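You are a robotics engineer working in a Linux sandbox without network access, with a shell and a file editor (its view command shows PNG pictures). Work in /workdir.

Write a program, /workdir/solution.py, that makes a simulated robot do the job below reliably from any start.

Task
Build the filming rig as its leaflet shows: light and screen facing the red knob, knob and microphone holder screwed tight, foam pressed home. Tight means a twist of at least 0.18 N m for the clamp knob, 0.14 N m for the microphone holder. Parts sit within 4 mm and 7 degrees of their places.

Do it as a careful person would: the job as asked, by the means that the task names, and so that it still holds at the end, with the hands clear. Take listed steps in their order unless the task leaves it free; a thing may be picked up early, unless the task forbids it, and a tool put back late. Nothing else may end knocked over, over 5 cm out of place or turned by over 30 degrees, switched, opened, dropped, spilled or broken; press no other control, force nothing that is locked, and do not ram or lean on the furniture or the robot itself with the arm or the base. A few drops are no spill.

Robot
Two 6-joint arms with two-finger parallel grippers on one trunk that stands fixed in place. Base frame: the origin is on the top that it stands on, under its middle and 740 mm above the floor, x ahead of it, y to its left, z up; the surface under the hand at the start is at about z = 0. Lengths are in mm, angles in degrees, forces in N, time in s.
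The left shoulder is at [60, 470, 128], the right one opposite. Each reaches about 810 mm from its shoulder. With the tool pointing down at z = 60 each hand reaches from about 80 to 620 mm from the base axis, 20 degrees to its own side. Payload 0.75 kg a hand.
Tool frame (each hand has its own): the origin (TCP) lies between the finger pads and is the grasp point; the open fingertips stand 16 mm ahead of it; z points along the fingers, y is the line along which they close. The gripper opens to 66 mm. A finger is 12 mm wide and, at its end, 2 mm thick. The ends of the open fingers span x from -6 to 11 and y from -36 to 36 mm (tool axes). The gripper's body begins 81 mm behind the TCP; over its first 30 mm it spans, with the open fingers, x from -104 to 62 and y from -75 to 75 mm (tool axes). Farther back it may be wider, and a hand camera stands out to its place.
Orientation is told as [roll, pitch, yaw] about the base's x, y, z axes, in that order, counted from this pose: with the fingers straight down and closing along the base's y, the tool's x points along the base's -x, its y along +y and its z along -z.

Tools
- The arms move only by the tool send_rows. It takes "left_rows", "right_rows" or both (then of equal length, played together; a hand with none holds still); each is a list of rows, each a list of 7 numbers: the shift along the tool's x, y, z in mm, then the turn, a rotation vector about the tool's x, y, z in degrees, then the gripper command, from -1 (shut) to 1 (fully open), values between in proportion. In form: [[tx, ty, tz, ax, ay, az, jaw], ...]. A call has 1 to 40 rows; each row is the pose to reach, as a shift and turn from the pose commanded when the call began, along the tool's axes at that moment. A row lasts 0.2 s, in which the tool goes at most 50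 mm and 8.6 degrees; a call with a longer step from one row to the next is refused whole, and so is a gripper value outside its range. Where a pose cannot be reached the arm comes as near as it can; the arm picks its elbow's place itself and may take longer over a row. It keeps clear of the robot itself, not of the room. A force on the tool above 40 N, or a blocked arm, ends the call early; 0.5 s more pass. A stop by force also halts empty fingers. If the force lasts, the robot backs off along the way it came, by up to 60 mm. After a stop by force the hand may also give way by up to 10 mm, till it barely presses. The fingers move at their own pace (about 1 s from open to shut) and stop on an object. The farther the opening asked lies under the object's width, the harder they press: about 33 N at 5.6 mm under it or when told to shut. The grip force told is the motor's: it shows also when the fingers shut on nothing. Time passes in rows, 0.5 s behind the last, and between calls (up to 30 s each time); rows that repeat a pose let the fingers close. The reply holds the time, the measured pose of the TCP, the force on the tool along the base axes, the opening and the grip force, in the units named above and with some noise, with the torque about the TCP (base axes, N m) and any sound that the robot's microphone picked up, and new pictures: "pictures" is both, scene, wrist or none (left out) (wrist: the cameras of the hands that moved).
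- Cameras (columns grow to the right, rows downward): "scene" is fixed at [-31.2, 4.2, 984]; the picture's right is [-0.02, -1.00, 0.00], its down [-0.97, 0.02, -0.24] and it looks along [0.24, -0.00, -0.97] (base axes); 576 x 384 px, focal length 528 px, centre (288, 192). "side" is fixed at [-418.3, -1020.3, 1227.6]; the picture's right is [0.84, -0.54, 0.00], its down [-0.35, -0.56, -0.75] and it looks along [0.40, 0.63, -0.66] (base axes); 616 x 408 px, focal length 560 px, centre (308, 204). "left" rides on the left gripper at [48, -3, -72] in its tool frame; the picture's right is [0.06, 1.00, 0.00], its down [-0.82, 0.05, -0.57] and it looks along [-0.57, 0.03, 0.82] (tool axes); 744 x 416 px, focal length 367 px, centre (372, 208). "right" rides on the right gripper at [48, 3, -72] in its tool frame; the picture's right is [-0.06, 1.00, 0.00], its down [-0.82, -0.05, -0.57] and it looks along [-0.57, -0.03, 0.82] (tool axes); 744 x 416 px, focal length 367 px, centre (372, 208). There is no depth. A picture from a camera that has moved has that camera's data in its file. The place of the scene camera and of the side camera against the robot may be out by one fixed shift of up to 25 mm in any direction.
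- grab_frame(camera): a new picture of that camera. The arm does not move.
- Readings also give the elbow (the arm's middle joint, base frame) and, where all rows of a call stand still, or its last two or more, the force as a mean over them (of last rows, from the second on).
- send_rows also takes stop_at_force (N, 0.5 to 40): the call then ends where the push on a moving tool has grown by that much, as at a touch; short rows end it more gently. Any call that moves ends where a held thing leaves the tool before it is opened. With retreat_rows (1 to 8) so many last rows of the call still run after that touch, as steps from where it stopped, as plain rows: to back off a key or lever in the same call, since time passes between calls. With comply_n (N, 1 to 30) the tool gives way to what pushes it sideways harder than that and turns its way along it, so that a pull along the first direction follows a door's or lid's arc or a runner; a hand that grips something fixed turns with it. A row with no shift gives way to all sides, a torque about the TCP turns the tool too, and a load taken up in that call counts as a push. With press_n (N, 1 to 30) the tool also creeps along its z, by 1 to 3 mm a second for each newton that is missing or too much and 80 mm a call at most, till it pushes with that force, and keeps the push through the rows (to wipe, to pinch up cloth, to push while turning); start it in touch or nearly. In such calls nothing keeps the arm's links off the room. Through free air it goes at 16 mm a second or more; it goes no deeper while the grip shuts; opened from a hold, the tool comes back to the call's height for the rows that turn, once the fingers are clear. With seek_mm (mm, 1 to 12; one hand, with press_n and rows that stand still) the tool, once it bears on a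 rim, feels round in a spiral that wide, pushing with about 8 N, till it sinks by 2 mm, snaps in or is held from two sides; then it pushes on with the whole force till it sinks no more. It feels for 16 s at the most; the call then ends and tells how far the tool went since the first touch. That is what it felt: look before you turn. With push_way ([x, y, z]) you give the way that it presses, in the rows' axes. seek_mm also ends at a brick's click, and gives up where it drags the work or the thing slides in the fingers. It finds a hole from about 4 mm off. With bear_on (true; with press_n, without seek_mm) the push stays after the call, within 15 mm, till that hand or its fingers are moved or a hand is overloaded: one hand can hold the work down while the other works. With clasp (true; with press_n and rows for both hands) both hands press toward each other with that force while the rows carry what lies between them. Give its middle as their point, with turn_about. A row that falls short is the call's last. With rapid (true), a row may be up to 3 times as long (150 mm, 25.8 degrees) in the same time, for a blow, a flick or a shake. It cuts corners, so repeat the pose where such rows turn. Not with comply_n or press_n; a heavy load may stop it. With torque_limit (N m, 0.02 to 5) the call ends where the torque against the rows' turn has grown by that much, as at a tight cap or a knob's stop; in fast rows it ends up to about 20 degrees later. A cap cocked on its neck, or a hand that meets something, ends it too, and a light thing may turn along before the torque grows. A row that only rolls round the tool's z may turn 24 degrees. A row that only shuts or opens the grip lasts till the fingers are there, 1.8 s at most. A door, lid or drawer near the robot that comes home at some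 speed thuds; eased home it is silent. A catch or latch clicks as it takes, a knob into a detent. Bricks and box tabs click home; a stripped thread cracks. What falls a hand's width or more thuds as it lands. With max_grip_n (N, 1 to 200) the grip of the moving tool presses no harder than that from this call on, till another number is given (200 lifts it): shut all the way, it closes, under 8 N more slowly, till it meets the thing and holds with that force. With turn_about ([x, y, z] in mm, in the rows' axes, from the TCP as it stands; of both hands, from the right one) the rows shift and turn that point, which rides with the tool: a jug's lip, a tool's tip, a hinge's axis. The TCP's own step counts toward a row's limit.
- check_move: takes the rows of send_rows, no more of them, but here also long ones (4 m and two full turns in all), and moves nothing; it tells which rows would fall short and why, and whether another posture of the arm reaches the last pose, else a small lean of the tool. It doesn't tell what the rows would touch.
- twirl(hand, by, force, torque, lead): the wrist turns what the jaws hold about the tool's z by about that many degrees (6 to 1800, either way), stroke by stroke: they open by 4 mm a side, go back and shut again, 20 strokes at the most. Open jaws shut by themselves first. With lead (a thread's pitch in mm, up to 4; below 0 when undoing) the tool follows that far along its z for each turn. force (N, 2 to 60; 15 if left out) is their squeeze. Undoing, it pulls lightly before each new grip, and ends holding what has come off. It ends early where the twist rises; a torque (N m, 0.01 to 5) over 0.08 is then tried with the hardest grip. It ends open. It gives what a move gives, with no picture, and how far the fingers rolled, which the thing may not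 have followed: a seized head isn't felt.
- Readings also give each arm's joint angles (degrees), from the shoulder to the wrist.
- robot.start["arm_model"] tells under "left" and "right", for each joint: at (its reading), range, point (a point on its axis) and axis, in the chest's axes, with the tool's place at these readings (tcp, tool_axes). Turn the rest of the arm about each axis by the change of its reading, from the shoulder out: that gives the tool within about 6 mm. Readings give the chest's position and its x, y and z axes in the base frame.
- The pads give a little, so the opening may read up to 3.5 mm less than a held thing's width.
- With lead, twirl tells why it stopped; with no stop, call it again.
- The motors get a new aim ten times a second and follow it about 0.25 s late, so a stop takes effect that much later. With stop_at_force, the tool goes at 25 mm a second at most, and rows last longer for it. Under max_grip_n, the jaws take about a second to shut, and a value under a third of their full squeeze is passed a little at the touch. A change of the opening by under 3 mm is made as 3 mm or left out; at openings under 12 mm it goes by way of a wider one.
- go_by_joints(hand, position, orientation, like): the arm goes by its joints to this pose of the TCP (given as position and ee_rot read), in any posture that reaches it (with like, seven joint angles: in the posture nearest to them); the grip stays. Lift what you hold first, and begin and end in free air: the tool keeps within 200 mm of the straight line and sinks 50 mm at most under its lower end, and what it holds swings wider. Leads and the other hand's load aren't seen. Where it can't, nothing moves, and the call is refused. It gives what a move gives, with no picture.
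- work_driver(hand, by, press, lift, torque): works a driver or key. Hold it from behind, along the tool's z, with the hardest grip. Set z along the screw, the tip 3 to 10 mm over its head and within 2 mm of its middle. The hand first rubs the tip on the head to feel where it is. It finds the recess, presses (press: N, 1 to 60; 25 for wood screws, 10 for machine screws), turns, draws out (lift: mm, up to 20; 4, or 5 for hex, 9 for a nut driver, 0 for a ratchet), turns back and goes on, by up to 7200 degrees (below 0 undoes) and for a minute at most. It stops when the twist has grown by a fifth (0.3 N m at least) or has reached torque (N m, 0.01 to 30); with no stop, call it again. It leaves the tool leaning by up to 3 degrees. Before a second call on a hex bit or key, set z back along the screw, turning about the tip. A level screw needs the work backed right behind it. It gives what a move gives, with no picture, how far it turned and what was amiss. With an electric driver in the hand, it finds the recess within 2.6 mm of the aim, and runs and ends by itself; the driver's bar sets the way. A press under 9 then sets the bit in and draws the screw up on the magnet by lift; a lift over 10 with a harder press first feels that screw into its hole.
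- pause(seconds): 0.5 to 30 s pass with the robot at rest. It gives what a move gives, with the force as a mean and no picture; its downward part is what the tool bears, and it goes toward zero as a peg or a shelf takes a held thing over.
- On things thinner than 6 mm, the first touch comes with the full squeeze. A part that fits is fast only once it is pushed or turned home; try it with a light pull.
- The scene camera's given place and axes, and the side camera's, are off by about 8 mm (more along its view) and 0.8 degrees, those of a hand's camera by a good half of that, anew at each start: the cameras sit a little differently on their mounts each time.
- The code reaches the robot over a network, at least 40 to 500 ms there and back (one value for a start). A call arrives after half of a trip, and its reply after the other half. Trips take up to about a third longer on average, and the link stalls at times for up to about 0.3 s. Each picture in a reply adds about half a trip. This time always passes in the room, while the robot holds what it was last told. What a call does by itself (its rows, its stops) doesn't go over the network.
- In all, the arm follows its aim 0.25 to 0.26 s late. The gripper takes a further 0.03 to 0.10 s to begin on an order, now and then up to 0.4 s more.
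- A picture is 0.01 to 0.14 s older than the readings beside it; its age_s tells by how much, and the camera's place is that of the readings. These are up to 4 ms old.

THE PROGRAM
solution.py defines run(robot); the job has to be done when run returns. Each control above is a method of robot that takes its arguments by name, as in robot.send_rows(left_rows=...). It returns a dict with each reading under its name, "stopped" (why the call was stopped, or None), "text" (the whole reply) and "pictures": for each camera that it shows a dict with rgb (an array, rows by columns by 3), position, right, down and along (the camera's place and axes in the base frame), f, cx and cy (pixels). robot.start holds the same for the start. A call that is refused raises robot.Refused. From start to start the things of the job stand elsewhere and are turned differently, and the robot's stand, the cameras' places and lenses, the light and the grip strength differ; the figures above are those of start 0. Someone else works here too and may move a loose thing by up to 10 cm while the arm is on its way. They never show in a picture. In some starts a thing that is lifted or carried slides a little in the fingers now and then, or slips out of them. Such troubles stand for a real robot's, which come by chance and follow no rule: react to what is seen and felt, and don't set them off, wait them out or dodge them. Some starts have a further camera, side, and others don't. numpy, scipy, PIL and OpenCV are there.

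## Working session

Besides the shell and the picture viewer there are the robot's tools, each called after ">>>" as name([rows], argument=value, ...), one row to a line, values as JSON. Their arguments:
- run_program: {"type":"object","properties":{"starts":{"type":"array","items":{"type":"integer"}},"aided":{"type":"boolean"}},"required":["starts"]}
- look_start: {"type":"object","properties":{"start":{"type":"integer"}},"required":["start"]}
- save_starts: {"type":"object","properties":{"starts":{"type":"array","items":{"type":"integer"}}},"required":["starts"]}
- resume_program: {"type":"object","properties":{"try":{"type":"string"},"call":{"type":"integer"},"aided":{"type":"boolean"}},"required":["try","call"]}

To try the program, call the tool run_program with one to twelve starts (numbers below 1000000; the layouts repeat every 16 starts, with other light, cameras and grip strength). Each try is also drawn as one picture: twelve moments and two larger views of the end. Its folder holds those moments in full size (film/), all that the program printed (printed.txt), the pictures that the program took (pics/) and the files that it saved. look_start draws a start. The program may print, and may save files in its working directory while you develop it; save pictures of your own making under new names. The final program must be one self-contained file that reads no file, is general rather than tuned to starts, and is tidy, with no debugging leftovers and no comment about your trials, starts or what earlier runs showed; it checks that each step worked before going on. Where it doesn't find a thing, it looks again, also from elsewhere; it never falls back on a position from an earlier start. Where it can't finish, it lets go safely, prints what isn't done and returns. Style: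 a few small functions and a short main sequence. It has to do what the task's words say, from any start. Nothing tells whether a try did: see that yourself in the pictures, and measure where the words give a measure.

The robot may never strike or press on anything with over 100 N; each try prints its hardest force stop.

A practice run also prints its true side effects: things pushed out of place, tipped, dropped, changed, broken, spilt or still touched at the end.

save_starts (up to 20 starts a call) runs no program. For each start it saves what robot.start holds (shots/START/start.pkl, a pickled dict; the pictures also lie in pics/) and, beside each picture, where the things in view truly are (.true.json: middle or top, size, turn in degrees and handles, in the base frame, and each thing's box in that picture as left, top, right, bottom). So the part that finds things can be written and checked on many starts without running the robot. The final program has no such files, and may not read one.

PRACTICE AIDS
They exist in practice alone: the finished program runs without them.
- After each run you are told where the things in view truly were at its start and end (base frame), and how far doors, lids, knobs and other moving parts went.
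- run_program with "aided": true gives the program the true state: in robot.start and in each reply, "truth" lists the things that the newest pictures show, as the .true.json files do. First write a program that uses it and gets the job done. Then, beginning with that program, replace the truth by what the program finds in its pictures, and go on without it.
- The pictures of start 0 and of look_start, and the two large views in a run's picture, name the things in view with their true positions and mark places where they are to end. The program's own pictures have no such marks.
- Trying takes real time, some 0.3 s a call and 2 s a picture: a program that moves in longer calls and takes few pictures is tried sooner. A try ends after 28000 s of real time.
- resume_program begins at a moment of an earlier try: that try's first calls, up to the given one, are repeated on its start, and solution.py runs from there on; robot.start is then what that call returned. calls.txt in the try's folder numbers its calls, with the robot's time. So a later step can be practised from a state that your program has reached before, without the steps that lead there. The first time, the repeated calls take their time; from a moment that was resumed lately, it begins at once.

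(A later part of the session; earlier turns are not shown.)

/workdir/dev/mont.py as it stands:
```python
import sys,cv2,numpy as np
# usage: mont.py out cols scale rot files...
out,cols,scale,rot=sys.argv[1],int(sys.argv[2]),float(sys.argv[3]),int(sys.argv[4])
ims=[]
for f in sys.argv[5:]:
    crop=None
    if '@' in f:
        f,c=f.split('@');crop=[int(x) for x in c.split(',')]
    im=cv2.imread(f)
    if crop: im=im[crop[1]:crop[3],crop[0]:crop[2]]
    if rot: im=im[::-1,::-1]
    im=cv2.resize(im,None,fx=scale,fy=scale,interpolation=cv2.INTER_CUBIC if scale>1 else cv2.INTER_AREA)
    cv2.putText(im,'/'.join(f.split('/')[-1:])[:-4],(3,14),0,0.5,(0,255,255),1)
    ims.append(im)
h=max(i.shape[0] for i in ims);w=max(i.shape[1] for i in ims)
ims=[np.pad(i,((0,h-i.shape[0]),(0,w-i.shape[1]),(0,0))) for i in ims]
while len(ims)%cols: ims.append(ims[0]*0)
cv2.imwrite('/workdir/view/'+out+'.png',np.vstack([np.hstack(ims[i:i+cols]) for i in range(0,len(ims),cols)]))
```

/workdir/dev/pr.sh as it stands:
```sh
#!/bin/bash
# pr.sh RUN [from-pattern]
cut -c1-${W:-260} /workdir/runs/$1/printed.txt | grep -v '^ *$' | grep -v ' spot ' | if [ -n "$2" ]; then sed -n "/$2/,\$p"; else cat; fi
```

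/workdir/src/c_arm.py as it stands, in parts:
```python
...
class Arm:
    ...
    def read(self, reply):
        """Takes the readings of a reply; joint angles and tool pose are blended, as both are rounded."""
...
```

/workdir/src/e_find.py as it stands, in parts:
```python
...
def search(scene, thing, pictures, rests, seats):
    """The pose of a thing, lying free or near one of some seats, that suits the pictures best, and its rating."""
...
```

```bash
cd /workdir; cat dev/f.sh; cat dev/r1.py; cat dev/r2.py; cat dev/debug.py; grep -n "plan phone\|CHECKPOINT" runs/039_start26/printed.txt | head -30
```

```text
#!/bin/bash
W=${W:-170} /workdir/dev/pr.sh $1 "$2" | sed "/$3/q" | grep -v "${4:-pic \|trials\|settle\|seat\|socket\|^Setback\|errors}"
def run(robot):
    robot=Spy(robot)
    try:
        scene,D=restore(robot)
        if not D:
            persist(scene,lambda:take_stock(scene),3);errors(scene)
        for name in SEATS:
            thing=scene.things[name]
            if thing.fast: continue
            checkpoint(scene,name)
            ok=build(scene,thing)
            errors(scene);log('RESULT',name,ok)
            if not ok or name==LAST: break
        checkpoint(scene,'end')
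        if ok and LAST=='foam': log('RECHECK',[still_fast(scene,n) for n in ("ring","phone")])
        persist(scene,lambda:stand_clear(scene),3)
        for c in scene.cameras: scene.study(scene.take(c))
        verdict()
    except Exception: flush();traceback.print_exc(file=__import__('sys').stdout)
    flush();print(time.process_time());print(' '*3000)
LAST='foam'
def run(robot):
    robot=Spy(robot)
    try:
        scene,D=restore(robot)
        if not D:
            persist(scene,lambda:take_stock(scene),3);errors(scene)
        for name in SEATS:
            thing=scene.things[name]
            if thing.fast: continue
            checkpoint(scene,name)
            ok=build(scene,thing)
            errors(scene);log('RESULT',name,ok)
            if name==LAST or not ok and name not in ('phone','ring'): break
        checkpoint(scene,'end')
        if ok and LAST=='foam': log('RECHECK',[still_fast(scene,n) for n in ("ring","phone")])
        persist(scene,lambda:stand_clear(scene),3)
        for c in scene.cameras: scene.study(scene.take(c))
        verdict()
    except Exception: flush();traceback.print_exc(file=__import__('sys').stdout)
    flush();print(time.process_time());print(' '*3000)
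LAST='foam'

_take_hold=take_hold;DROP=set(SEATS)
def take_hold(hand,thing,grasp):
    handed=isinstance(thing.parent,Hand)
    _take_hold(hand,thing,grasp)
    if thing.name in DROP and not handed:
        DROP.discard(thing.name);o=hand.arm.opening
        draw_back(hand,38*Z);hand.arm.grip(max(hand.arm.gap,grasp.width)+4);hand.arm.grip(o)
        raise Setback('INJECTED %s gap %.1f'%(thing.name,hand.arm.gap))

# ---------------------------------------------------------------- DEV
import pickle,os,time,json,traceback
np.set_printoptions(suppress=True,linewidth=220,precision=2)
TRUE={'filming rig base':'base','parts board':'board','leaflet':'leaflet','phone cradle':'cradle','clamp knob':'knob','microphone holder':'holder','square post':'post','ring light':'ring','phone':'phone','microphone':'microphone','foam cover':'foam'}
class Dev: n=0;pic=None;marks=[];truth={};calls=0;t=0;draw=True;tag=''
def flush():
    for p,marks in Dev.pics.items():
        line=' '.join('%s %.2f/%d%s'%(n[:4],s,len(uv),'!%d'%su if su>16 else '') for n,(uv,g,s,su,T) in marks.items())
        print('  pic',getattr(p,'n',0),p.camera.name,line)
        if Dev.draw:
            im=np.ascontiguousarray(np.clip(255*(p.rgb/255)**0.8,0,255).astype(np.uint8)[...,::-1]);im=cv2.resize(im,None,fx=2,fy=2,interpolation=cv2.INTER_LINEAR)
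            for n,(uv,g,s,su,T) in marks.items():
                for a,b in zip(uv,g): cv2.circle(im,tuple(np.round((a*2+.5)*16).astype(int)),18,(0,255,0) if b>.5 else (0,255,255) if b>0 else (0,0,255),-1,cv2.LINE_AA,4)
            cv2.imwrite('v%03d%s.jpg'%(getattr(p,'n',0),'s' if list(marks)==['ring'] and os.path.exists('v%03d.jpg'%getattr(p,'n',0)) else ''),im,[1,80])
            with open('fits.pkl','ab') as f: pickle.dump((getattr(p,'n',0),p.camera.name,float(p.rgb.sum(dtype=float)),p.f,marks),f)
    Dev.pics={}
Dev.pics={}
def note(picture,thing,points,good,share,surprise):
    Dev.pics.setdefault(picture,{})[thing.name]=(picture.project(points).astype(np.float32),good.astype(np.float16),share,surprise,inv(picture.camera.pose())@thing.pose())
def noted(pictures,thing,trials):
    if len(trials)>1:
        own=max(trials,key=first)[1]
        for p in pictures:
            B=thing.belief;S=B.save();fit(p,thing,thing.solids,Dev.scene.blockers(p,thing));B.restore(S)
        flush();print('  trials',*['/'.join('%.2f'%s[thing] for s in t[1] if s) for t in trials])
    flush()
def log(*a): flush();print('[%d %.0fs]'%(Dev.calls,Dev.t),*[round(float(x),2) if isinstance(x,(float,np.floating)) else x for x in a])
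class Spy:
    def __init__(s,r): s.r=r;s.start=r.start;s.Refused=r.Refused;s.tape=[];s.see(r.start)
    def see(s,o):
        for t in o.get('truth') or []:
            if t['name'] in TRUE: Dev.truth[TRUE[t['name']]]=t
        Dev.t=o.get('t',Dev.t)
    def __getattr__(s,k):
        def f(**kw):
            try: o=getattr(s.r,k)(**kw)
            except s.Refused as e: s.tape.append((k,kw,str(e)));raise
            s.see(o);Dev.calls+=1;s.tape.append((k,kw,o))
            if o.get('stopped'): log('STOP',k,o['stopped'][:110])
            if 'heard' in o.get('text',''): log('HEARD',told(o)[-60:])
            return o
        return f
_take=Scene.take
def take2(self,camera):
    Dev.scene=self;p=_take(self,camera);Dev.n+=1;p.n=Dev.n;return p
Scene.take=take2
def true_pose(thing,t=None):
    t=t or Dev.truth[thing.name];R=turn(Z*t['yaw'])
    if thing.name=='leaflet': return shift(*t['centre'][:2],0)@R@shift(0,-96,1.5)@turn(X*-30.3)
    if t['tilt']>60: R=turn(Z*(t['yaw']+180))@turn(Y*t['tilt']);return shift(t['centre'])@R@shift(-thing.middle)
    return shift(*t['centre'][:2],t['foot_top_z'][0])@R@shift(-thing.middle*[1,1,0])
def checkpoint(scene,label,extra=None):
    B=scene.table.belief;F=B.frames
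    D=dict(cov=B.cov,frames=[(F.index(f.parent) if f.parent else None,f.local,{k:v for k,v in f.__dict__.items() if k in('offsets','seen_at','fast')}) for f in F],arms=[(h.arm.aim,h.arm.opening) for h in scene.hands],label=label,extra=extra)
    o=scene.robot.pause(seconds=0.5);D['key']=(o['t'],o['left_position'],o['right_position'])
    for h in scene.hands: h.arm.read(o)
    D['calls']=Dev.calls;D['n']=Dev.n
    pickle.dump(D,open('ck_%d.pkl'%Dev.calls,'wb'));log('CHECKPOINT',label)
def restore(robot):
    import glob
    o=robot.start
    if o['t']==0: return Scene(robot),None
    for f in sorted(glob.glob('/workdir/runs/*/ck_*.pkl'),key=os.path.getmtime)[::-1]:
        D=pickle.load(open(f,'rb'))
        if abs(D['key'][0]-o['t'])<1.5 and norm(np.r_[D['key'][1],D['key'][2]]-np.r_[o['left_position'],o['right_position']])<2: break
    else: raise Exception('no checkpoint %s'%o['t'])
    o['pictures']={n:dict(position=0*X,right=X,down=Y,along=Z) for n in ('scene','side')[:len(D['frames'])-18]};scene=Scene(robot)
    for n in SIDE: o['pictures'][n]=dict(f=367,cx=372,cy=208,rgb=np.zeros((416,744,3),np.uint8))
    B=scene.table.belief;F=B.frames;B.cov=D['cov'];assert len(F)==len(D['frames'])
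    for fr,(p,l,x) in zip(F,D['frames']): fr.parent=None if p is None else F[p];fr.local=l;fr.__dict__.update(x)
    for n in list(SEATS)[:(list(SEATS)+['end']).index(D['label'])]: scene.things[n].fast=True
    for h,a in zip(scene.hands,D['arms']): h.arm.aim,h.arm.opening=a[:2]
    Dev.calls=D['calls'];Dev.n=D['n'];log('RESTORED',f,D['label']);return scene,D
def errors(scene):
    out=[]
    for t in scene.known():
        if t.name in Dev.truth and t.name!='leaflet': out.append('%s %s'%(t.name[:4],(t.centre()-Dev.truth[t.name]['centre']).round(0)))
    log('errors',*out)
def verdict():
    if 'base' not in Dev.truth: return
    b=Dev.truth['base'];B=inv(shift(*b['centre'][:2],0)@turn(Z*b['yaw']));out=[]
    for n,s in SEATS.items():
        t=Dev.truth.get(n)
        if t: out.append('%s %s t%.0f y%.0f'%(n[:4],(apply(B,t['centre'])-apply(s.pose,Thing(Belief(),n).middle)).round(0)+0,t['tilt'],0 if n in ROUND_PARTS else wrap(t['yaw']-b['yaw'],90 if n=='post' else 360)))
    log('VERDICT',*out)
def told(o): return ' | '.join(l for l in o['text'].split('\n') if not l.startswith(('left_','right_','chest','t:','right joints','left joints')))
def jac(A):
    T=forward(A.q)[0];d=forward(A.q+0.01*np.eye(6))[0]
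    return np.c_[(d[:,:3,3]-T[:3,3])/1000,np.radians(rotvec(d@inv(T)))]/np.radians(0.01)
def tau(A): return jac(A)@np.r_[A.force,A.torque]
54:[45 144s] CHECKPOINT cradle
132:[109 310s] CHECKPOINT knob
231:[277 779s] CHECKPOINT holder
354:[419 1148s] CHECKPOINT post
427:[494 1313s] CHECKPOINT ring
511:[573 1523s] CHECKPOINT phone
512:[573 1523s] plan phone 95 21 [6.5 8.7 inf] 6.55
545:[609 1623s] plan phone 86 21 [7.6 9.7 inf] 7.58
591:[681 1776s] plan phone 26 24 [ 6.4 13.9  inf] 6.4
611:[709 1857s] plan phone 0 24 [inf inf inf] inf
614:[713 1868s] plan phone 0 24 [inf inf inf] inf
617:[717 1874s] plan phone 0 24 [inf inf inf] inf
620:[721 1879s] plan phone 0 24 [inf inf inf] inf
623:[725 1885s] plan phone 0 24 [inf inf inf] inf
626:[729 1891s] plan phone 0 24 [inf inf inf] inf
629:[733 1896s] plan phone 0 24 [inf inf inf] inf
632:[737 1902s] plan phone 0 24 [inf inf inf] inf
635:[741 1908s] plan phone 0 24 [inf inf inf] inf
638:[745 1914s] plan phone 0 24 [inf inf inf] inf
641:[749 1919s] plan phone 0 24 [inf inf inf] inf
644:[753 1925s] plan phone 0 24 [inf inf inf] inf
647:[757 1931s] plan phone 0 24 [inf inf inf] inf
652:[758 1934s] CHECKPOINT microphone
720:[845 2127s] CHECKPOINT foam
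775:[922 2282s] CHECKPOINT end
```

```bash
cd /workdir; cat src/c_arm.py; sed -n 1,60p src/a_geometry.py
```

```text
# ---------------------------------------------------------------- arms

SIDE = {"left": 1, "right": -1}
UPPER_ARM, UPPER_BEND, FOREARM, TOOL = 305.89, 11.225, 300.0, 199.75
JOINT_RANGE = np.array([[-170, -95, 28, -160, 16, -168], [170, 66, 165, 160, 121, 168]])
SAG = np.array([[0, 0.22, -0.33, 0, 0, 0], [0, -0.0033, 0, 0, 0, 0]])
FRICTION = np.array([[0.17, 0.22, 0.45, 0.18, 0.22, 0.2], [0, 0.0019, 0, 0, 0, 0]])
ROLL = np.eye(6)[5]


def forward(q):
    """Tool poses and elbow places, from the shoulder, for joint angles (one set or many)."""
    waist, upper, fore = np.radians([q[..., 0], q[..., 1] + UPPER_BEND, q[..., 1] + q[..., 2]])

    def link(lean):
        return np.stack([np.sin(lean) * np.cos(waist), np.sin(lean) * np.sin(waist), np.cos(lean)], -1)

    T = np.zeros(q.shape[:-1] + (4, 4)) + np.eye(4)
    T[..., :3, :3] = (Rotation.from_euler("ZY", np.stack([waist, fore], -1)).as_matrix()
                      @ Rotation.from_euler("ZYZ", q[..., 3:], degrees=True).as_matrix())
    T[..., :3, 3] = UPPER_ARM * link(upper) + FOREARM * link(fore) + TOOL * T[..., :3, 2]
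    return T, UPPER_ARM * link(upper)


def backward(T):
    """The joint angles for tool poses, whatever their range; a pose too far off stretches the arm."""
    wrist = T[..., :3, 3] - TOOL * T[..., :3, 2]
    bend = np.arccos(np.clip(((wrist ** 2).sum(-1) - UPPER_ARM ** 2 - FOREARM ** 2) / (2 * UPPER_ARM * FOREARM), -1, 1))
    upper = (np.arctan2(norm(wrist[..., :2], axis=-1), wrist[..., 2])
             - np.arctan2(FOREARM * np.sin(bend), UPPER_ARM + FOREARM * np.cos(bend)))
    waist = np.arctan2(wrist[..., 1], wrist[..., 0])
    M = Rotation.from_euler("ZY", np.stack([waist, upper + bend], -1)).inv().as_matrix() @ T[..., :3, :3]
    angles = [waist, upper, bend, np.arctan2(M[..., 1, 2], M[..., 0, 2]), np.arccos(np.clip(M[..., 2, 2], -1, 1)),
              np.arctan2(M[..., 2, 1], -M[..., 2, 0])]
    return np.degrees(np.stack(angles, -1)) + [0, -UPPER_BEND, UPPER_BEND, 0, 0, 0]


def spare_range(q):
    """How many degrees are left to the nearest end of a joint's range."""
    return np.minimum(q - JOINT_RANGE[0], JOINT_RANGE[1] - q).min(-1)


def lead(q, ways):
    """How far the aims have to be ahead of joints that move these ways (-1 to 1); it grows with the arm's reach."""
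    T = forward(q)[0]
    reach = norm(T[..., :2, 3] - 120 * T[..., :2, 2], axis=-1, keepdims=True)
    return SAG[0] + SAG[1] * reach + (FRICTION[0] + FRICTION[1] * reach) * ways


def resample(path, step):
    """Joint angles along a path, with the way gone so far (a degree of the tool's turn counts as 5.5 mm)."""
    dense = np.vstack([np.linspace(a, b, 30) for a, b in zip(path, path[1:])])
    T = forward(dense)[0]
    moves = untwist(np.linalg.inv(T[:-1]) @ T[1:])
    gone = np.r_[0, np.cumsum(np.maximum(norm(moves[:, :3], axis=1), 5.5 * norm(moves[:, 3:], axis=1)) + 1e-9)]
    marks = np.linspace(0, gone[-1], int(gone[-1] / step) + 2)
    return np.array([np.interp(marks, gone, joint) for joint in dense.T]).T


class Setback(Exception):
    """A step didn't work out."""


class Arm:
    """One arm as its motors read it: q are the joint angles, aim is what they were last told."""

    def __init__(self, robot, name):
        self.robot, self.name = robot, name
        self.shoulder = shift(60, 470 * SIDE[name], 128)
        self.read(robot.start)
        self.aim, self.opening = self.q + lead(self.q, 0.6), self.gap
        self.settled_at, self.trim = np.zeros((2, 6))

    def read(self, reply):
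        """Takes the readings of a reply; joint angles and tool pose are blended, as both are rounded."""
        self.reply, flip = reply, -SIDE[self.name]
        mine = {key[len(self.name) + 1:]: value for key, value in reply.items() if key.startswith(self.name)}
        self.gap, self.squeeze = mine["finger_gap"], mine["grip_force"]
        self.force, self.torque = np.array(mine["contact_force"]), np.array(mine["torque"])
        q = np.delete(mine["joint angles"], 2) * [flip, 1, 1, flip, 1, flip]
        roll, pitch, yaw = mine["ee_rot"]
        told = shift(mine["position"]) @ turn(Z * yaw) @ turn(Y * pitch) @ turn(X * roll) @ turn(Y * 180)
        back, weight = inv(forward(q)[0]), np.repeat([0.4, 0.6], 3)
        J = (untwist(back @ forward(q + 0.01 * np.eye(6))[0]) * weight).T / 0.01
        self.q = q + np.linalg.solve(J.T @ J + np.eye(6), J.T @ (untwist(back @ inv(self.shoulder) @ told) * weight))

    def send(self, aims, **options):
        """Plays joint aims as rows, with more rows between those that lie too far apart."""
        aims = np.vstack([resample(pair, 43)[1:] for pair in zip([self.aim, *aims], aims)])
        for part in np.array_split(aims, (len(aims) + 39) // 40):
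            steps = untwist(inv(forward(self.aim)[0]) @ forward(part)[0])
            rows = np.c_[steps, np.full(len(steps), np.clip(2 * self.opening / WIDEST - 1, -1, 1))]
            reply = self.robot.send_rows(**{self.name + "_rows": rows.tolist()}, **options)
            self.read(reply)
            self.aim = self.q if reply["stopped"] else part[-1]
            if reply["stopped"]:
                break
        return reply

    def must(self, reply):
        if reply["stopped"]:
            raise Setback(f"the {self.name} hand {reply['stopped']}")

    def grip(self, opening, **options):
        self.opening = opening
        return self.send([self.aim] * 2, **options)

    def follow(self, path, speed=32):
        """Goes along a path of joint angles, easing in and out and leading each joint by its friction."""
        fine = resample([self.q, *path], speed / 6)
        last = len(fine) - 1
        ramp = [k for k in (1, 3, 7) if k < last]
        marks = sorted({*ramp, *range(7, last - 7, 6), *(last - k for k in ramp), last})
        ways = np.tanh((fine[marks] - fine[np.array(marks) - 1]) * 800 / speed)
        self.must(self.send(fine[marks] + lead(fine[marks], ways)))
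        self.aim = np.clip(self.aim, self.q + lead(self.q, -1) - 1.5, self.q + lead(self.q, 1) + 1.5)

    def reset_aim(self):
        """Tells the arm a pose outright, so that its aim is known exactly again."""
        T = self.shoulder @ forward(self.q)[0] @ turn(Y * 180)
        orientation = Rotation.from_matrix(T[:3, :3]).as_euler("xyz", degrees=True)
        with contextlib.suppress(self.robot.Refused):
            reply = self.robot.go_by_joints(hand=self.name, position=T[:3, 3].tolist(), orientation=orientation.tolist(),
                                            like=self.reply[self.name + "_joint angles"])
            self.aim = self.q
            self.read(reply)


"""Builds the filming rig: cradle, knob, holder, post, ring light, phone, microphone, foam.

Lengths are in mm and angles in degrees; a pose is a 4 x 4 matrix. The edges of simple solid models are
fitted to the pictures, and one Kalman filter keeps the poses of the parts and the errors of arms and cameras.
"""
import collections
import contextlib
import dataclasses
import functools
import itertools

import cv2
import numpy as np
from scipy.spatial import ConvexHull
from scipy.spatial.distance import cdist
from scipy.spatial.transform import Rotation

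X, Y, Z = np.eye(3)
norm = np.linalg.norm
random = np.random.default_rng(0)


# ---------------------------------------------------------------- poses

def first(row):
    return row[0]


def unit(v):
    return v / np.maximum(norm(v, axis=-1, keepdims=True), 1e-9)


def shift(x, y=None, z=None):
    T = np.eye(4)
    T[:3, 3] = x if y is None else (x, y, z)
    return T


def turn(vector):
    T = np.eye(4)
    T[:3, :3] = cv2.Rodrigues(np.radians(vector))[0]
    return T


def twist(v):
    """The pose given by three shifts and a rotation vector."""
    T = turn(v[3:])
    T[:3, 3] = v[:3]
    return T


def rotvec(T):
    return Rotation.from_matrix(T[..., :3, :3]).as_rotvec(degrees=True)


def untwist(T):
    return np.concatenate([T[..., :3, 3], rotvec(T)], -1)


def inv(T):
```

```bash
cd /workdir; sed -n 511,612p runs/039_start26/printed.txt | cut -c1-200
```

```text
[573 1523s] CHECKPOINT phone
[573 1523s] plan phone 95 21 [6.5 8.7 inf] 6.55
[573 1523s] leg left [-64.35   0.    61.53 173.87   0.    46.59] [ 262.51 -112.69   21.3 ]
  pic 155 left boar 0.79/346 phon 0.91/73
  trials 0.90 0.90 0.90 0.90
[580 1545s]   settle 2 [-0.41 -0.36 -0.45] [ 0.07  0.04 -0.13 -0.01  0.08  0.02]
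  pic 156 left boar 0.76/377 phon 0.91/83
  trials 0.91 0.91 0.91 0.91
[582 1548s] at grasp [-1.16  0.55  0.14 -0.16 -0.08  0.  ] [0.4 0.4 4.3]
[583 1550s] gripped phone 8.4 9 32.9
Setback: INJECTED phone gap 0.0.
[586 1555s] SETBACK INJECTED phone gap 0.0
  pic 157 left base 0.94/85 boar 0.81/457
  pic 158 left base 0.95/56 boar 0.82/335
  pic 159 left base 0.99/88 crad 0.91/89 knob 0.96/27 post 1.00/24 ring 0.97/181 boar 0.90/325 micr 0.98/33
  pic 160 right base 0.99/53 boar 0.82/672 micr 0.95/101
  pic 161 right boar 0.83/568 micr 0.94/76
  pic 162 right base 1.00/36 boar 0.83/667
[609 1623s]     seat phone [ 262.59 -112.93   21.3 ] [ 31.35 -18.54   0.  ] 0.23
[609 1623s]     seat phone [313.77 162.53  12.  ] [-5.51 10.63  0.  ] 0.71
[609 1623s]     spot phone [90.  0.  0.] [218.92 -75.38  16.  ] 57.6 0.43
[609 1623s]     spot phone [90.  0.  0.] [ 309.52 -193.08   16.  ] 149.04 0.39
[609 1623s]     spot phone [90.  0.  0.] [336.15 200.34  12.  ] 114.36 0.25
[609 1623s]     spot phone [90.  0.  0.] [-83.38 226.69   0.  ] 89.04 0.54
[609 1623s]     spot phone [90.  0.  0.] [194.13 583.97   0.  ] 1.44 0.29
[609 1623s] find phone 0.71 [308.27 173.16  12.  ] [  0.     0.   -61.48]
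  pic 157 left phon 0.06/54
  pic 158 left phon 0.30/54!23
  pic 159 left phon 0.43/48
  pic 160 right phon 0.09/26
  pic 161 right phon 0.25/27
  pic 162 right phon 0.14/26
  pic 163 scene phon 1.00/32
  pic 164 side phon 1.00/25
[609 1623s] plan phone 86 21 [7.6 9.7 inf] 7.58
[609 1623s] leg left [-64.35   0.    61.53 173.87   0.    46.59] [ 262.65 -114.25   21.3 ]
  pic 165 left boar 0.78/298 phon 1.00/73
[613 1641s]   settle 1 [0.66 0.45 0.21] [-0.1   0.02 -0.1   0.26 -0.   -0.35]
  pic 166 left boar 0.76/325 phon 1.00/84
[615 1644s] at grasp [-0.5   0.32 -0.11 -0.02  0.27 -0.03] [ 1.4 -0.1  5.2]
[616 1646s] gripped phone 8.4 9 33.5
  pic 167 left boar 0.82/336 phon 1.00/83
[618 1648s] lifted [ 1.08  0.07 -0.65  0.28 -0.81  0.15] 8.4
[620 1666s] vantage right 69 0.78 [ 219.82 -221.71  149.52]
  pic 168 right base 0.99/154 crad 0.89/245 knob 0.96/70 hold 0.78/143 ring 0.97/521 micr 0.93/18 phon 0.93/161
  pic 169 right base 0.99/153 crad 0.85/243 knob 0.94/70 hold 0.80/144 ring 0.97/520 micr 0.79/19 phon 0.99/162
  pic 170 left base 0.98/176 crad 0.85/176 knob 0.97/106 post 0.88/25 ring 0.99/32 boar 0.97/29 phon 0.97/81
  trials 0.88/0.98 0.97/0.99
[624 1670s] hover [-0.68  1.06 41.6   1.36  0.14  0.27] in hand [  26.08   -1.54   85.33 -172.42   -0.45  -46.83]
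[626 1678s]   settle 2 [-0.3  -0.04 -2.79] [ 0.04 -0.41 -0.4   0.1   0.21  0.13]
  pic 171 right base 0.99/76 crad 0.88/196 knob 0.96/71 hold 0.83/144 ring 0.92/555 micr 0.87/29 phon 1.00/165
  pic 172 left base 0.97/197 crad 0.90/250 knob 0.97/104 post 1.00/22 ring 0.96/23 boar 0.75/27 phon 0.88/81
  trials 1.00/0.71 0.96/0.88 1.00/0.88 0.96/0.87 1.00/0.87 0.94/0.86 1.00/0.87 0.97/0.89
[628 1678s] hover [-0.31  0.83 31.62  1.14  0.13 -0.28] in hand [  25.99   -2.77   85.24 -171.36   -0.89  -46.75]
[631 1688s]   settle 3 [-0.04  0.12  0.96] [ 0.05 -0.38 -0.02  0.2  -0.21  0.22]
  pic 173 right base 0.98/81 crad 0.89/244 knob 0.98/71 hold 0.80/145 ring 0.93/544 micr 0.85/25 phon 1.00/165
  pic 174 left base 0.98/187 crad 0.88/246 knob 0.97/107 post 0.79/22 ring 0.99/20 boar 0.82/17 phon 0.90/81
  trials 0.98/0.69 0.89/0.98 0.98/0.90 0.89/0.98 0.98/0.91 0.97/0.62 0.98/0.88 1.00/0.95
[633 1688s] hover [-0.18  1.16 34.62  1.06  0.14  0.19] in hand [  25.75   -3.96   85.5  -170.32   -1.37  -46.63]
[636 1697s]   settle 3 [ 0.09  0.23 -1.78] [-0.03 -0.32 -0.14  0.23 -0.19  0.22]
  pic 175 right base 0.98/77 crad 0.84/217 knob 0.98/70 hold 0.82/144 ring 0.93/550 micr 0.88/28 phon 0.98/165
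  pic 176 left base 0.98/185 crad 0.88/245 knob 0.99/106 post 0.82/20 ring 0.99/20 phon 0.89/82
  trials 0.98/0.92 0.91/0.97 0.99/0.89 0.93/0.95 0.99/0.90 0.92/0.95 0.99/0.89 0.91/0.66
[638 1697s] hover [-0.11  0.85 32.41  0.54  0.19  0.22] in hand [  25.73   -4.58   85.38 -169.81   -1.56  -46.53]
[649 1715s]   sink 31.21 27.5 18.97 [2. 2. 2. 2. 2. 2. 2. 2. 3. 4. 5. 8.] 
  pic 177 right base 0.97/69 crad 0.89/136 knob 0.98/71 hold 0.78/144 ring 0.95/579 boar 0.85/105 micr 0.93/37 phon 0.99/170
  pic 178 left base 0.99/194 crad 0.82/247 knob 0.99/100 boar 0.98/28 phon 0.99/81
  trials 0.83/0.84 0.85/0.86 0.85/0.86 0.85/0.86 0.98/0.78 0.92/0.92 0.98/0.91 0.89/0.95
[652 1716s] lowered [ 1.89 -5.37 15.4  -3.16 -0.64 -0.62] in hand [  26.07   -0.29   84.79 -173.33   -0.18  -47.5 ]
[656 1724s]   sink 14.2 10.0 0.22 [ 4.  4.  6.  7. 12.] 
  pic 179 right base 0.99/65 crad 0.98/56 knob 0.98/70 hold 0.84/143 ring 0.92/602 boar 0.70/172 micr 0.93/37 phon 0.97/173
  pic 180 left base 0.98/147 crad 0.88/219 knob 0.97/73 boar 1.00/22 phon 1.00/81
  trials 0.91/1.00 1.00/0.81 0.96/1.00
[660 1743s] lowered [  2.34 -12.82  19.45  -3.45  -9.63   0.38] in hand [ 36.27   0.51  80.79 176.5    0.53  34.73]
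[662 1748s] vantage right 69 0.87 [ 237.43 -173.14  198.11]
  pic 181 right base 0.95/124 crad 1.00/58 knob 1.00/54 hold 0.86/140 post 0.81/24 ring 0.91/444 boar 0.91/207 micr 0.96/68 phon 0.97/166
[676 1768s]   sink 21.95 30.0 17.77 [ 1.  2.  3.  2.  2.  3.  2.  3.  4. 10. 12. 11. 13.] 
  pic 182 right base 0.99/189 crad 1.00/36 knob 1.00/54 hold 0.80/139 post 0.88/31 ring 0.90/445 boar 0.92/210 micr 0.92/68 phon 0.98/155
  pic 183 left base 1.00/88 crad 0.86/183 phon 1.00/81
[679 1770s] lowered [ -7.61 -16.09   3.52  -2.31  -7.26   1.63] in hand [  33.37    0.02   82.49 -175.68   -0.36  -38.4 ]
[681 1776s] plan phone 26 24 [ 6.4 13.9  inf] 6.4
[681 1776s] leg right [ 61.53   0.    64.35 155.88   0.   -90.  ] [ 262.79 -113.05   21.3 ]
  pic 184 right base 0.95/155 crad 0.88/142 knob 0.98/71 post 0.99/81 ring 0.99/72 boar 0.86/260 phon 0.35/67
  trials 0.33 0.31 0.30 0.33
Setback: the phone isn't where it was.
[685 1792s] SETBACK the phone isn't where it was
  pic 185 left base 0.97/156 crad 0.90/44 knob 0.64/24 hold 0.99/69 post 0.92/21 ring 0.87/359 boar 1.00/88 foam 1.00/49
  pic 186 left base 0.97/202 crad 0.87/160 knob 1.00/54 hold 0.82/68 post 0.99/26 ring 0.87/353 boar 0.97/257 foam 1.00/32
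  pic 187 left base 0.87/191 crad 0.83/115 hold 0.94/29 ring 0.85/283 boar 0.97/138
  pic 188 right base 0.96/276 crad 0.65/272 knob 0.99/69 hold 0.82/89 post 0.88/27 ring 0.70/232 boar 0.92/15
  pic 189 right base 0.97/186 crad 0.75/211 knob 0.72/46 hold 0.88/70 ring 0.92/110 boar 0.92/89 foam 1.00/31
  pic 190 right base 0.94/192 crad 0.62/226 knob 0.98/59 post 0.93/27 ring 0.94/441 foam 1.00/25
[709 1857s]     seat phone [ 262.22 -112.86   21.3 ] [-15.59 -10.63   0.  ] 0.56
[709 1857s]     seat phone [313.56 162.36  12.  ] [-30.75  23.12   0.  ] 0.2
[709 1857s]     spot phone [90.  0.  0.] [264.47 -60.29  16.  ] 150.96 0.41
[709 1857s]     spot phone [90.  0.  0.] [ 308.79 -191.51   16.  ] 150.96 0.45
[709 1857s]     spot phone [90.  0.  0.] [-83.06  79.37   0.  ] 92.64 0.46
[709 1857s] find phone 0.46 [-118.02   77.76    4.5 ] [68.01 71.22 71.22]
  pic 191 scene phon 0.72/14
  pic 192 side phon 0.63/38
[709 1857s] plan phone 0 24 [inf inf inf] inf
Setback: no hand can bring the phone to its place.
```

```bash
cd /workdir; python dev/mont.py m 1 0.9 0 runs/039_start26/v175.jpg runs/039_start26/v176.jpg; ls view/m.png
```

```text
view/m.png
```

View /workdir/view/m.png

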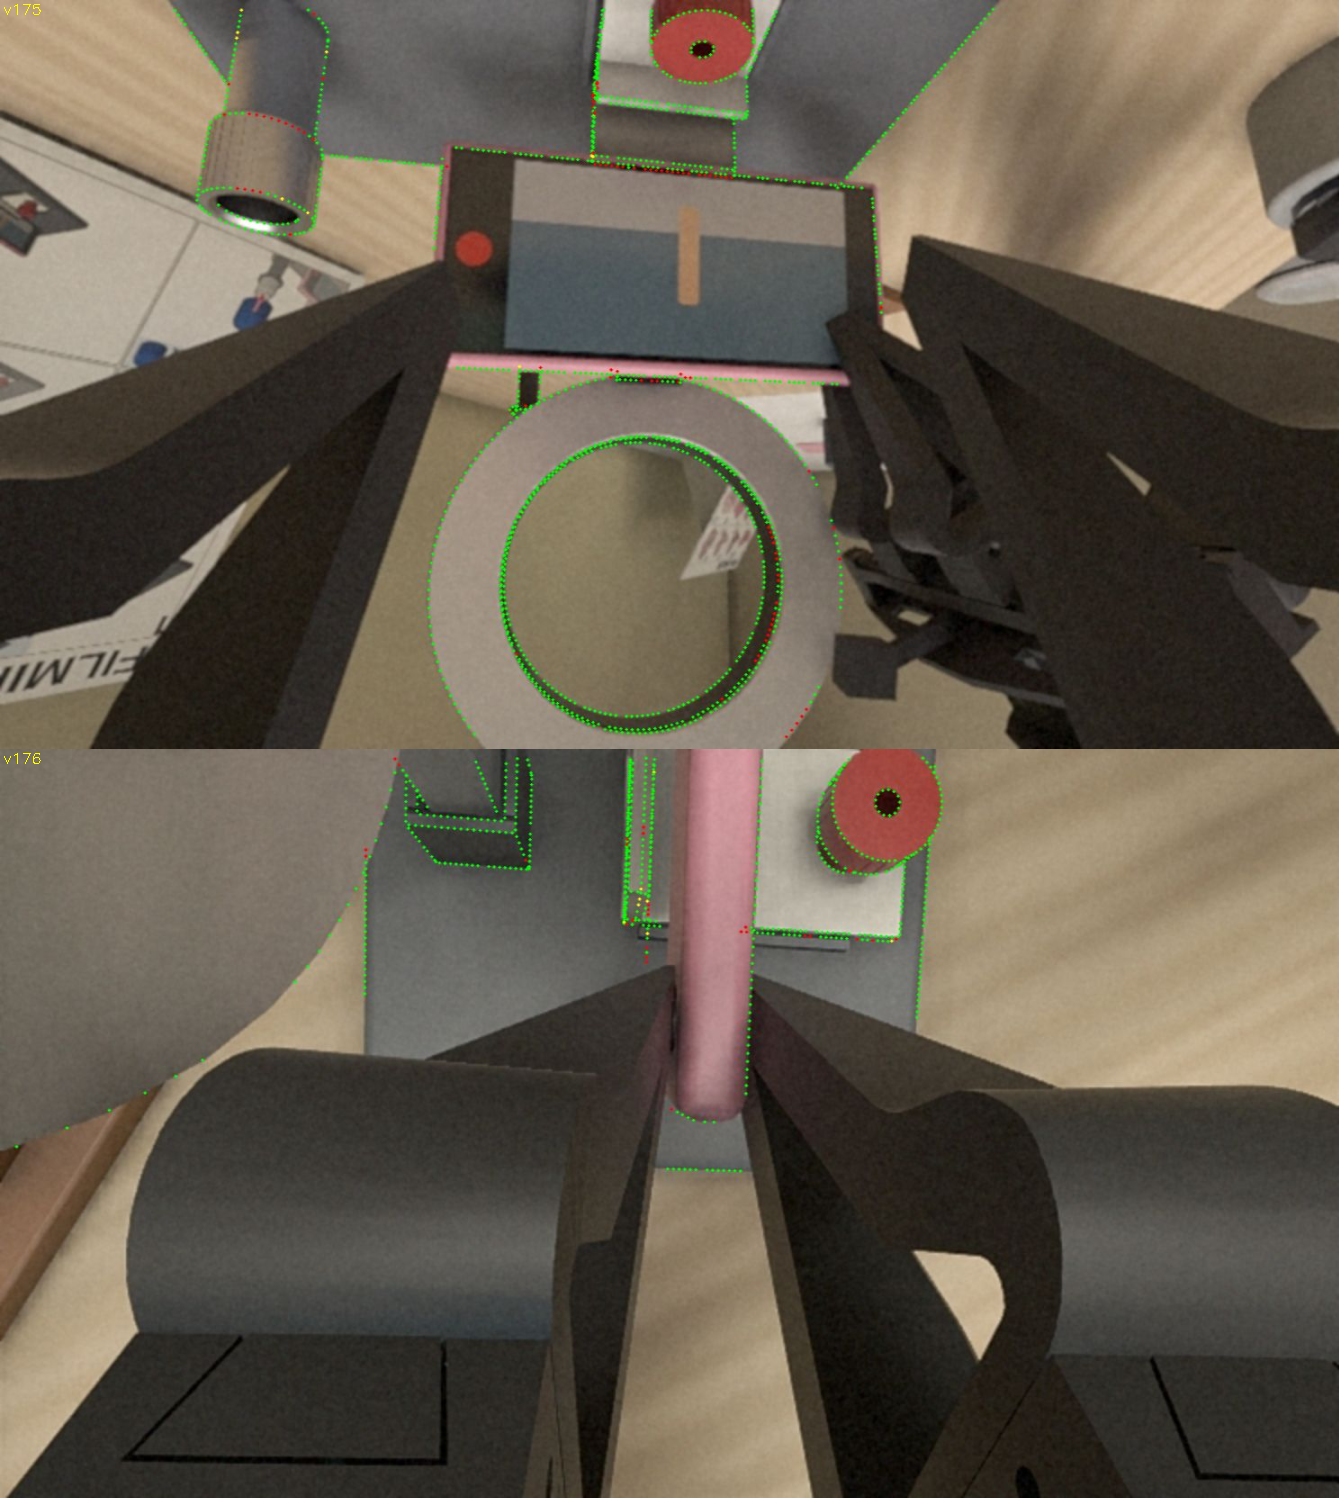

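```bash
cd /workdir; sed -n 60,291p src/a_geometry.py
```

```text
def inv(T):
    out = np.eye(4)
    out[:3, :3] = T[:3, :3].T
    out[:3, 3] = -T[:3, 3] @ T[:3, :3]
    return out


def apply(T, points):
    """Moves points by one pose, or by each pose of a stack."""
    if T.ndim > 2:
        return points @ T[:, :3, :3].transpose(0, 2, 1) + T[:, None, :3, 3]
    return np.asarray(points, float) @ T[:3, :3].T + T[:3, 3]


def adjoint(T):
    """Tells a small twist, given in the axes of T, in the outer axes."""
    A = np.kron(np.eye(2), T[:3, :3])
    A[:3, 3:] = np.radians(np.cross(T[:3, 3], T[:3, :3].T).T)
    return A


def wrap(angle, period=360):
    return (angle + period / 2) % period - period / 2


def heading(v):
    return np.degrees(np.arctan2(v[..., 1], v[..., 0]))


def angle_between(a, b):
    return np.degrees(np.arccos(np.clip(unit(a) @ unit(b), -1, 1)))


def aligning(a, b):
    """The shortest turn that takes direction a to direction b."""
    return turn(unit(np.cross(a, b)) * angle_between(a, b))


# ---------------------------------------------------------------- solids

def slab(origin, way, low, high):
    """Where rays enter and leave the space between two planes."""
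    way = np.where(np.abs(way) < 1e-9, 1e-9, way)
    a, b = (low - origin) / way, (high - origin) / way
    return np.minimum(a, b), np.maximum(a, b)


def barrel(origin, way, radius):
    """Where rays enter and leave an endless cylinder about z."""
    a = (way[:, :2] ** 2).sum(1) + 1e-12
    b = (origin[:, :2] * way[:, :2]).sum(1)
    disc = b * b - a * ((origin[:, :2] ** 2).sum(1) - radius ** 2)
    root = np.sqrt(np.maximum(disc, 0))
    return np.where(disc > 0, (-b - root) / a, 9.0), np.where(disc > 0, (root - b) / a, -9.0)


def along(a, b, step):
    """Points on a straight edge, with its direction."""
    n = int(np.clip(norm(b - a) / step + 0.37, 1, 150))
    return a + np.outer((np.arange(n) + 0.5) / n, b - a), np.tile(unit(b - a), (n, 1))


class Box:
    """A block with rounded or sharp edges, perhaps with a square hole down through it."""

    def __init__(self, x, y, z, rounding=0.0, wall=0.0):
        self.low, self.high = np.array([x, y, z], float).T
        self.rounding, self.wall = rounding, wall
        self.middle = (self.low + self.high) / 2

    def edges(self, eye, step):
        """Yields points, directions and the way out of the outline (zero on creases)."""
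        ends = self.low + self.rounding, self.high - self.rounding
        for k, si, sj in itertools.product(range(3), (0, 1), (0, 1)):
            i, j = (k + 1) % 3, (k + 2) % 3
            a, b = ends[0].copy(), ends[1].copy()
            a[i] = b[i] = ends[si][i]
            a[j] = b[j] = ends[sj][j]
            facing = int((eye[i] > a[i]) == si) + int((eye[j] > a[j]) == sj)
            if facing == 1 or (facing == 2 and not self.rounding):
                points, ways = along(a, b, step)
                out = unit(np.cross(b - a, a - eye))
                out *= np.sign(out @ (a - self.middle)) * (facing == 1)
                yield points + out * self.rounding, ways, np.tile(out, (len(points), 1))
        if self.wall:
            (x0, y0), (x1, y1) = self.low[:2] + self.wall, self.high[:2] - self.wall
            mouth = np.array([[x, y, self.high[2]] for x, y in ((x0, y0), (x1, y0), (x1, y1), (x0, y1))])
            for a, b in zip(mouth, np.roll(mouth, 1, 0)):
                points, ways = along(a, b, step)
                yield points, ways, 0 * ways

    def hides(self, points, eye, skin):
        grow = skin - 0.45 * self.rounding
        near, far = slab(points, eye - points, self.low - grow, self.high + grow)
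        return np.maximum(near.max(1), 0) < np.minimum(far.min(1), 1)

    def distance(self, points):
        d = np.abs(points - self.middle) - (self.high - self.low) / 2
        return norm(np.maximum(d, 0), axis=1) + np.minimum(d.max(1), 0)


class Faint(Box):
    """A block whose own edges don't show."""

    def edges(self, eye, step):
        return ()


class Round:
    """A solid of revolution, given as (radius, height) pairs; rims lists the circles that show as edges."""

    def __init__(self, profile, rims=None, bore=0.0):
        self.profile, self.bore = np.array(profile, float), bore
        self.rims = profile if rims is None else rims
        self.middle = Z * self.profile[:, 1].mean()

    def edges(self, eye, step):
        for radius, z in self.rims:
            a = np.linspace(0, 2 * np.pi, int(np.clip(6.3 * radius / step + 0.37, 8, 160)), endpoint=False)
            spokes = np.c_[np.cos(a), np.sin(a), 0 * a]
            points, ways = spokes * radius + Z * z, np.cross(Z, spokes)
            out = unit(np.cross(ways, points - eye))
            behind = [self.pierced(points + s * 0.7 * out, eye, 0.0, -1) for s in (-1, 1)]
            out *= (behind[0] * 1.0 - behind[1])[:, None]
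            yield points, ways, out
        for (r0, z0), (r1, z1) in zip(self.profile, self.profile[1:]):
            slope = (r1 - r0) / (z1 - z0)
            cosine = (r0 + slope * (eye[2] - z0)) / (norm(eye[:2]) + 1e-9)
            for side in (-1, 1) if abs(cosine) < 1 else ():
                a = np.arctan2(eye[1], eye[0]) + side * np.arccos(cosine)
                spoke = np.array([np.cos(a), np.sin(a), 0])
                points, ways = along(spoke * r0 + Z * z0, spoke * r1 + Z * z1, step)
                yield points, ways, np.tile(unit(spoke - slope * Z), (len(ways), 1))

    def pierced(self, points, eye, skin, start):
        way, hit = eye - points, np.zeros(len(points), bool)
        for (r0, z0), (r1, z1) in zip(self.profile, self.profile[1:]):
            near, far = slab(points[:, 2], way[:, 2], z0 - skin, z1 + skin)
            a, b = barrel(points, way, min(r0, r1) + skin)
            near, far = np.maximum(np.maximum(near, a), start), np.minimum(np.minimum(far, b), 1)
            through = False
            if self.bore:
                a, b = barrel(points, way, self.bore - skin)
                through = (a <= near) & (far <= b)
            hit |= (near < far) & ~np.asarray(through)
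        return hit

    def hides(self, points, eye, skin):
        return self.pierced(points, eye, skin, 0)

    def distance(self, points):
        (z0, z1), r = self.profile[[0, -1], 1], norm(points[:, :2], axis=1)
        outside = r - np.interp(points[:, 2], self.profile[:, 1], self.profile[:, 0])
        d = np.c_[np.maximum(outside, self.bore - r), np.abs(points[:, 2] - (z0 + z1) / 2) - (z1 - z0) / 2]
        return norm(np.maximum(d, 0), axis=1) + np.minimum(d.max(1), 0)


class Dome(Round):
    """The upper half of a squashed ball."""

    def __init__(self, radius, foot, top):
        a = np.radians([0, 25, 45, 65, 88])
        super().__init__(np.c_[radius * np.cos(a), foot + (top - foot) * np.sin(a)], [])
        self.scale, self.foot = np.array([radius, radius, top - foot]), Z * foot

    def edges(self, eye, step):
        e = (eye - self.foot) / self.scale
        u = unit(np.cross(e, [0.3, 0.2, 1.0]))
        v = unit(np.cross(e, u))
        a = np.linspace(0, 2 * np.pi, int(np.clip(6 * self.scale[0] / step + 0.37, 8, 160)), endpoint=False)[:, None]
        ball = e / (e @ e) + np.sqrt(max(1 - 1 / (e @ e), 0)) * (u * np.cos(a) + v * np.sin(a))
        up = ball[:, 2] > 0
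        ways = unit((v * np.cos(a) - u * np.sin(a)) * self.scale)
        yield (ball * self.scale + self.foot)[up], ways[up], unit(ball / self.scale)[up]


class Placed:
    """A solid moved to a pose, and perhaps stretched a little."""

    def __init__(self, solid, T):
        self.solid, self.T, self.back, self.middle = solid, T, np.linalg.inv(T), apply(T, solid.middle)

    def edges(self, eye, step):
        for points, ways, out in self.solid.edges(apply(self.back, eye), step):
            yield apply(self.T, points), ways @ self.T[:3, :3].T, out @ self.back[:3, :3]

    def hides(self, points, eye, skin):
        return self.solid.hides(apply(self.back, points), apply(self.back, eye), skin)

    def distance(self, points):
        return self.solid.distance(apply(self.back, points))


class Hull:
    """A convex solid round some corners; lines lists the edges that show well."""

    def __init__(self, corners, lines=()):
        self.planes, self.lines, self.middle = ConvexHull(corners).equations, lines, np.mean(corners, 0)

    def edges(self, eye, step):
        for a, b in self.lines:
            points, ways = along(a, b, step)
            out = unit(np.cross(b - a, a - eye))
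            yield points, ways, np.tile(out * np.sign(out @ (a - self.middle)), (len(points), 1))

    def hides(self, points, eye, skin):
        rate = (eye - points) @ self.planes[:, :3].T + 1e-12
        crossing = (skin - self.planes[:, 3] - points @ self.planes[:, :3].T) / rate
        return np.where(rate < 0, crossing, 0).max(1) < np.where(rate > 0, crossing, 1).min(1)


class Balls:
    """A rough solid made of balls, given as rows of centre and radius."""

    def __init__(self, rows):
        self.centres, self.radii = rows[:, :3], rows[:, 3]

    def hides(self, points, eye, skin):
        to = self.centres - eye
        nearest = np.clip(unit(points - eye) @ to.T, 0, norm(points - eye, axis=1)[:, None])
        square = (to ** 2).sum(1) - 2 * nearest * (unit(points - eye) @ to.T) + nearest ** 2
        return ((square < (self.radii + skin) ** 2) & (norm(to, axis=1) > self.radii + 40)).any(1)

    def distance(self, points):
        return (cdist(points, self.centres) - self.radii).min(1)


def rod(a, b, radius, count):
    """A row of balls."""
    return np.c_[np.linspace(a, b, count), np.full(count, radius)]
```

```bash
cd /workdir; cat > dev/phone_stats.py <<'E'
import glob,re,sys
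import numpy as np
part=sys.argv[1]
for d in sorted(sum([glob.glob('/workdir/runs/%s_start*'%r) for r in sys.argv[2:]],[])):
    s=open(d+'/printed.txt').read()
    m=re.search(r'CHECKPOINT %s\n(.*?)RESULT %s'%(part,part),s,re.S)
    if not m: continue
    out=[]
    for l in m.group(1).split('\n'):
        k=re.search(r'\] (hover|lowered) \[(.*?)\] in hand \[(.*?)\]',l)
        if k:
            a=np.array(k.group(2).split(),float);b=np.array(k.group(3).split(),float)
            out.append('%.1f'%b[1] if k.group(1)=='hover' else 'L(%.1f|x%.1f y%.1f z%.1f)'%(b[1],*a[:3]))
        if ' leg ' in l: out.append('['+l.split()[3][0]+']')
    print(d[-11:],' '.join(out))
E
python dev/phone_stats.py phone 037 038 039
```

```text
037_start17 [l] -0.1 -0.5 L(-0.6|x0.3 y-1.1 z1.1)
037_start18 [r] -1.1 -1.1 L(0.5|x0.1 y-0.9 z-0.1)
037_start19 [l] 0.1 0.1 L(-0.1|x-0.4 y-0.6 z0.8) [l] -0.2 -0.3 L(-0.5|x-1.1 y-0.0 z0.7)
037_start20 [l] -1.7 -1.5 L(-1.6|x1.8 y-1.5 z1.6) [l] -2.0 -1.9 L(-1.5|x0.6 y1.1 z1.2)
037_start21 [l] [r] 0.5 0.4 L(-0.1|x1.0 y0.7 z0.4)
037_start22 [l] [l] -1.2 -1.1 L(-1.1|x0.7 y0.3 z-0.0)
037_start28 [l] -0.3 -0.4 L(-0.1|x1.5 y-0.9 z0.9)
/037_start7 [l] 0.1 -0.0 -0.0 L(-0.3|x-0.4 y-0.4 z16.3) -0.2 -0.2 L(0.0|x0.0 y2.1 z0.4) [l] 0.2 0.2 L(0.1|x-2.0 y0.7 z0.5)
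038_start23 [l] -3.3 -3.4 -3.5 L(-3.1|x-1.4 y-2.4 z16.8) -3.2 -3.3 L(-3.7|x-1.5 y-0.4 z17.3) -0.6 -0.8 L(-0.6|x1.3 y-0.7 z16.0) -0.7 -0.3 -0.4 L(0.0|x4.0 y2.5 z1.0) [l] -0.0 -0.0 L(-0.1|x-1.6 y0.2 z0.8)
038_start24 [l] [r] -1.2 -1.4 L(-0.1|x-0.3 y-0.1 z0.5)
038_start25 [l] 0.1 0.8 0.6 L(0.7|x0.8 y0.3 z0.5)
038_start26 [l] -0.2 -0.2 L(-0.1|x-0.2 y-2.6 z0.9)
038_start27 [l] [r] 0.1 0.0 L(-0.0|x0.7 y-0.4 z0.5)
038_start30 [l] -0.4 -0.3 -0.3 L(-0.2|x0.0 y-0.0 z1.4)
038_start32 [l] -2.4 -2.7 L(-2.6|x0.2 y-1.4 z1.3)
038_start35 [l] -0.7 -0.8 L(-0.9|x0.4 y-0.5 z0.6) [l] -0.7 -0.8 L(-0.7|x-2.2 y-3.3 z15.2) L(-0.5|x-0.5 y0.9 z8.6)
038_start36 [l] 0.2 0.1 L(0.0|x-0.6 y-0.9 z1.0) [l] -0.3 -0.1 L(0.0|x1.4 y0.5 z1.1)
038_start44 [l] -0.3 -0.4 -0.5 L(-0.4|x0.4 y-1.7 z1.0)
038_start45 [l] 0.2 0.2 L(-0.4|x-0.5 y1.2 z-1.4)
038_start47 [l] -0.0 1.2 -1.7 -1.8 L(-1.9|x-0.4 y-0.9 z16.7) -2.1 -2.1 L(-2.0|x3.6 y1.8 z0.9) [l] 1.6 2.0 L(0.3|x0.9 y-0.2 z0.7)
039_start17 [l] [l] -0.5 -0.9 L(-0.6|x0.3 y-1.0 z0.3)
039_start18 [r] [r] -1.2 -1.2 -0.9 -1.1 L(-1.0|x1.0 y0.5 z0.9)
039_start24 [l] [l] [r] 0.3 0.3 L(0.3|x-0.5 y-0.4 z0.6)
039_start26 [l] [l] -1.5 -2.8 -4.0 -4.6 L(-0.3|x1.9 y-5.4 z15.4) L(0.5|x2.3 y-12.8 z19.4) L(0.0|x-7.6 y-16.1 z3.5) [r]
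```

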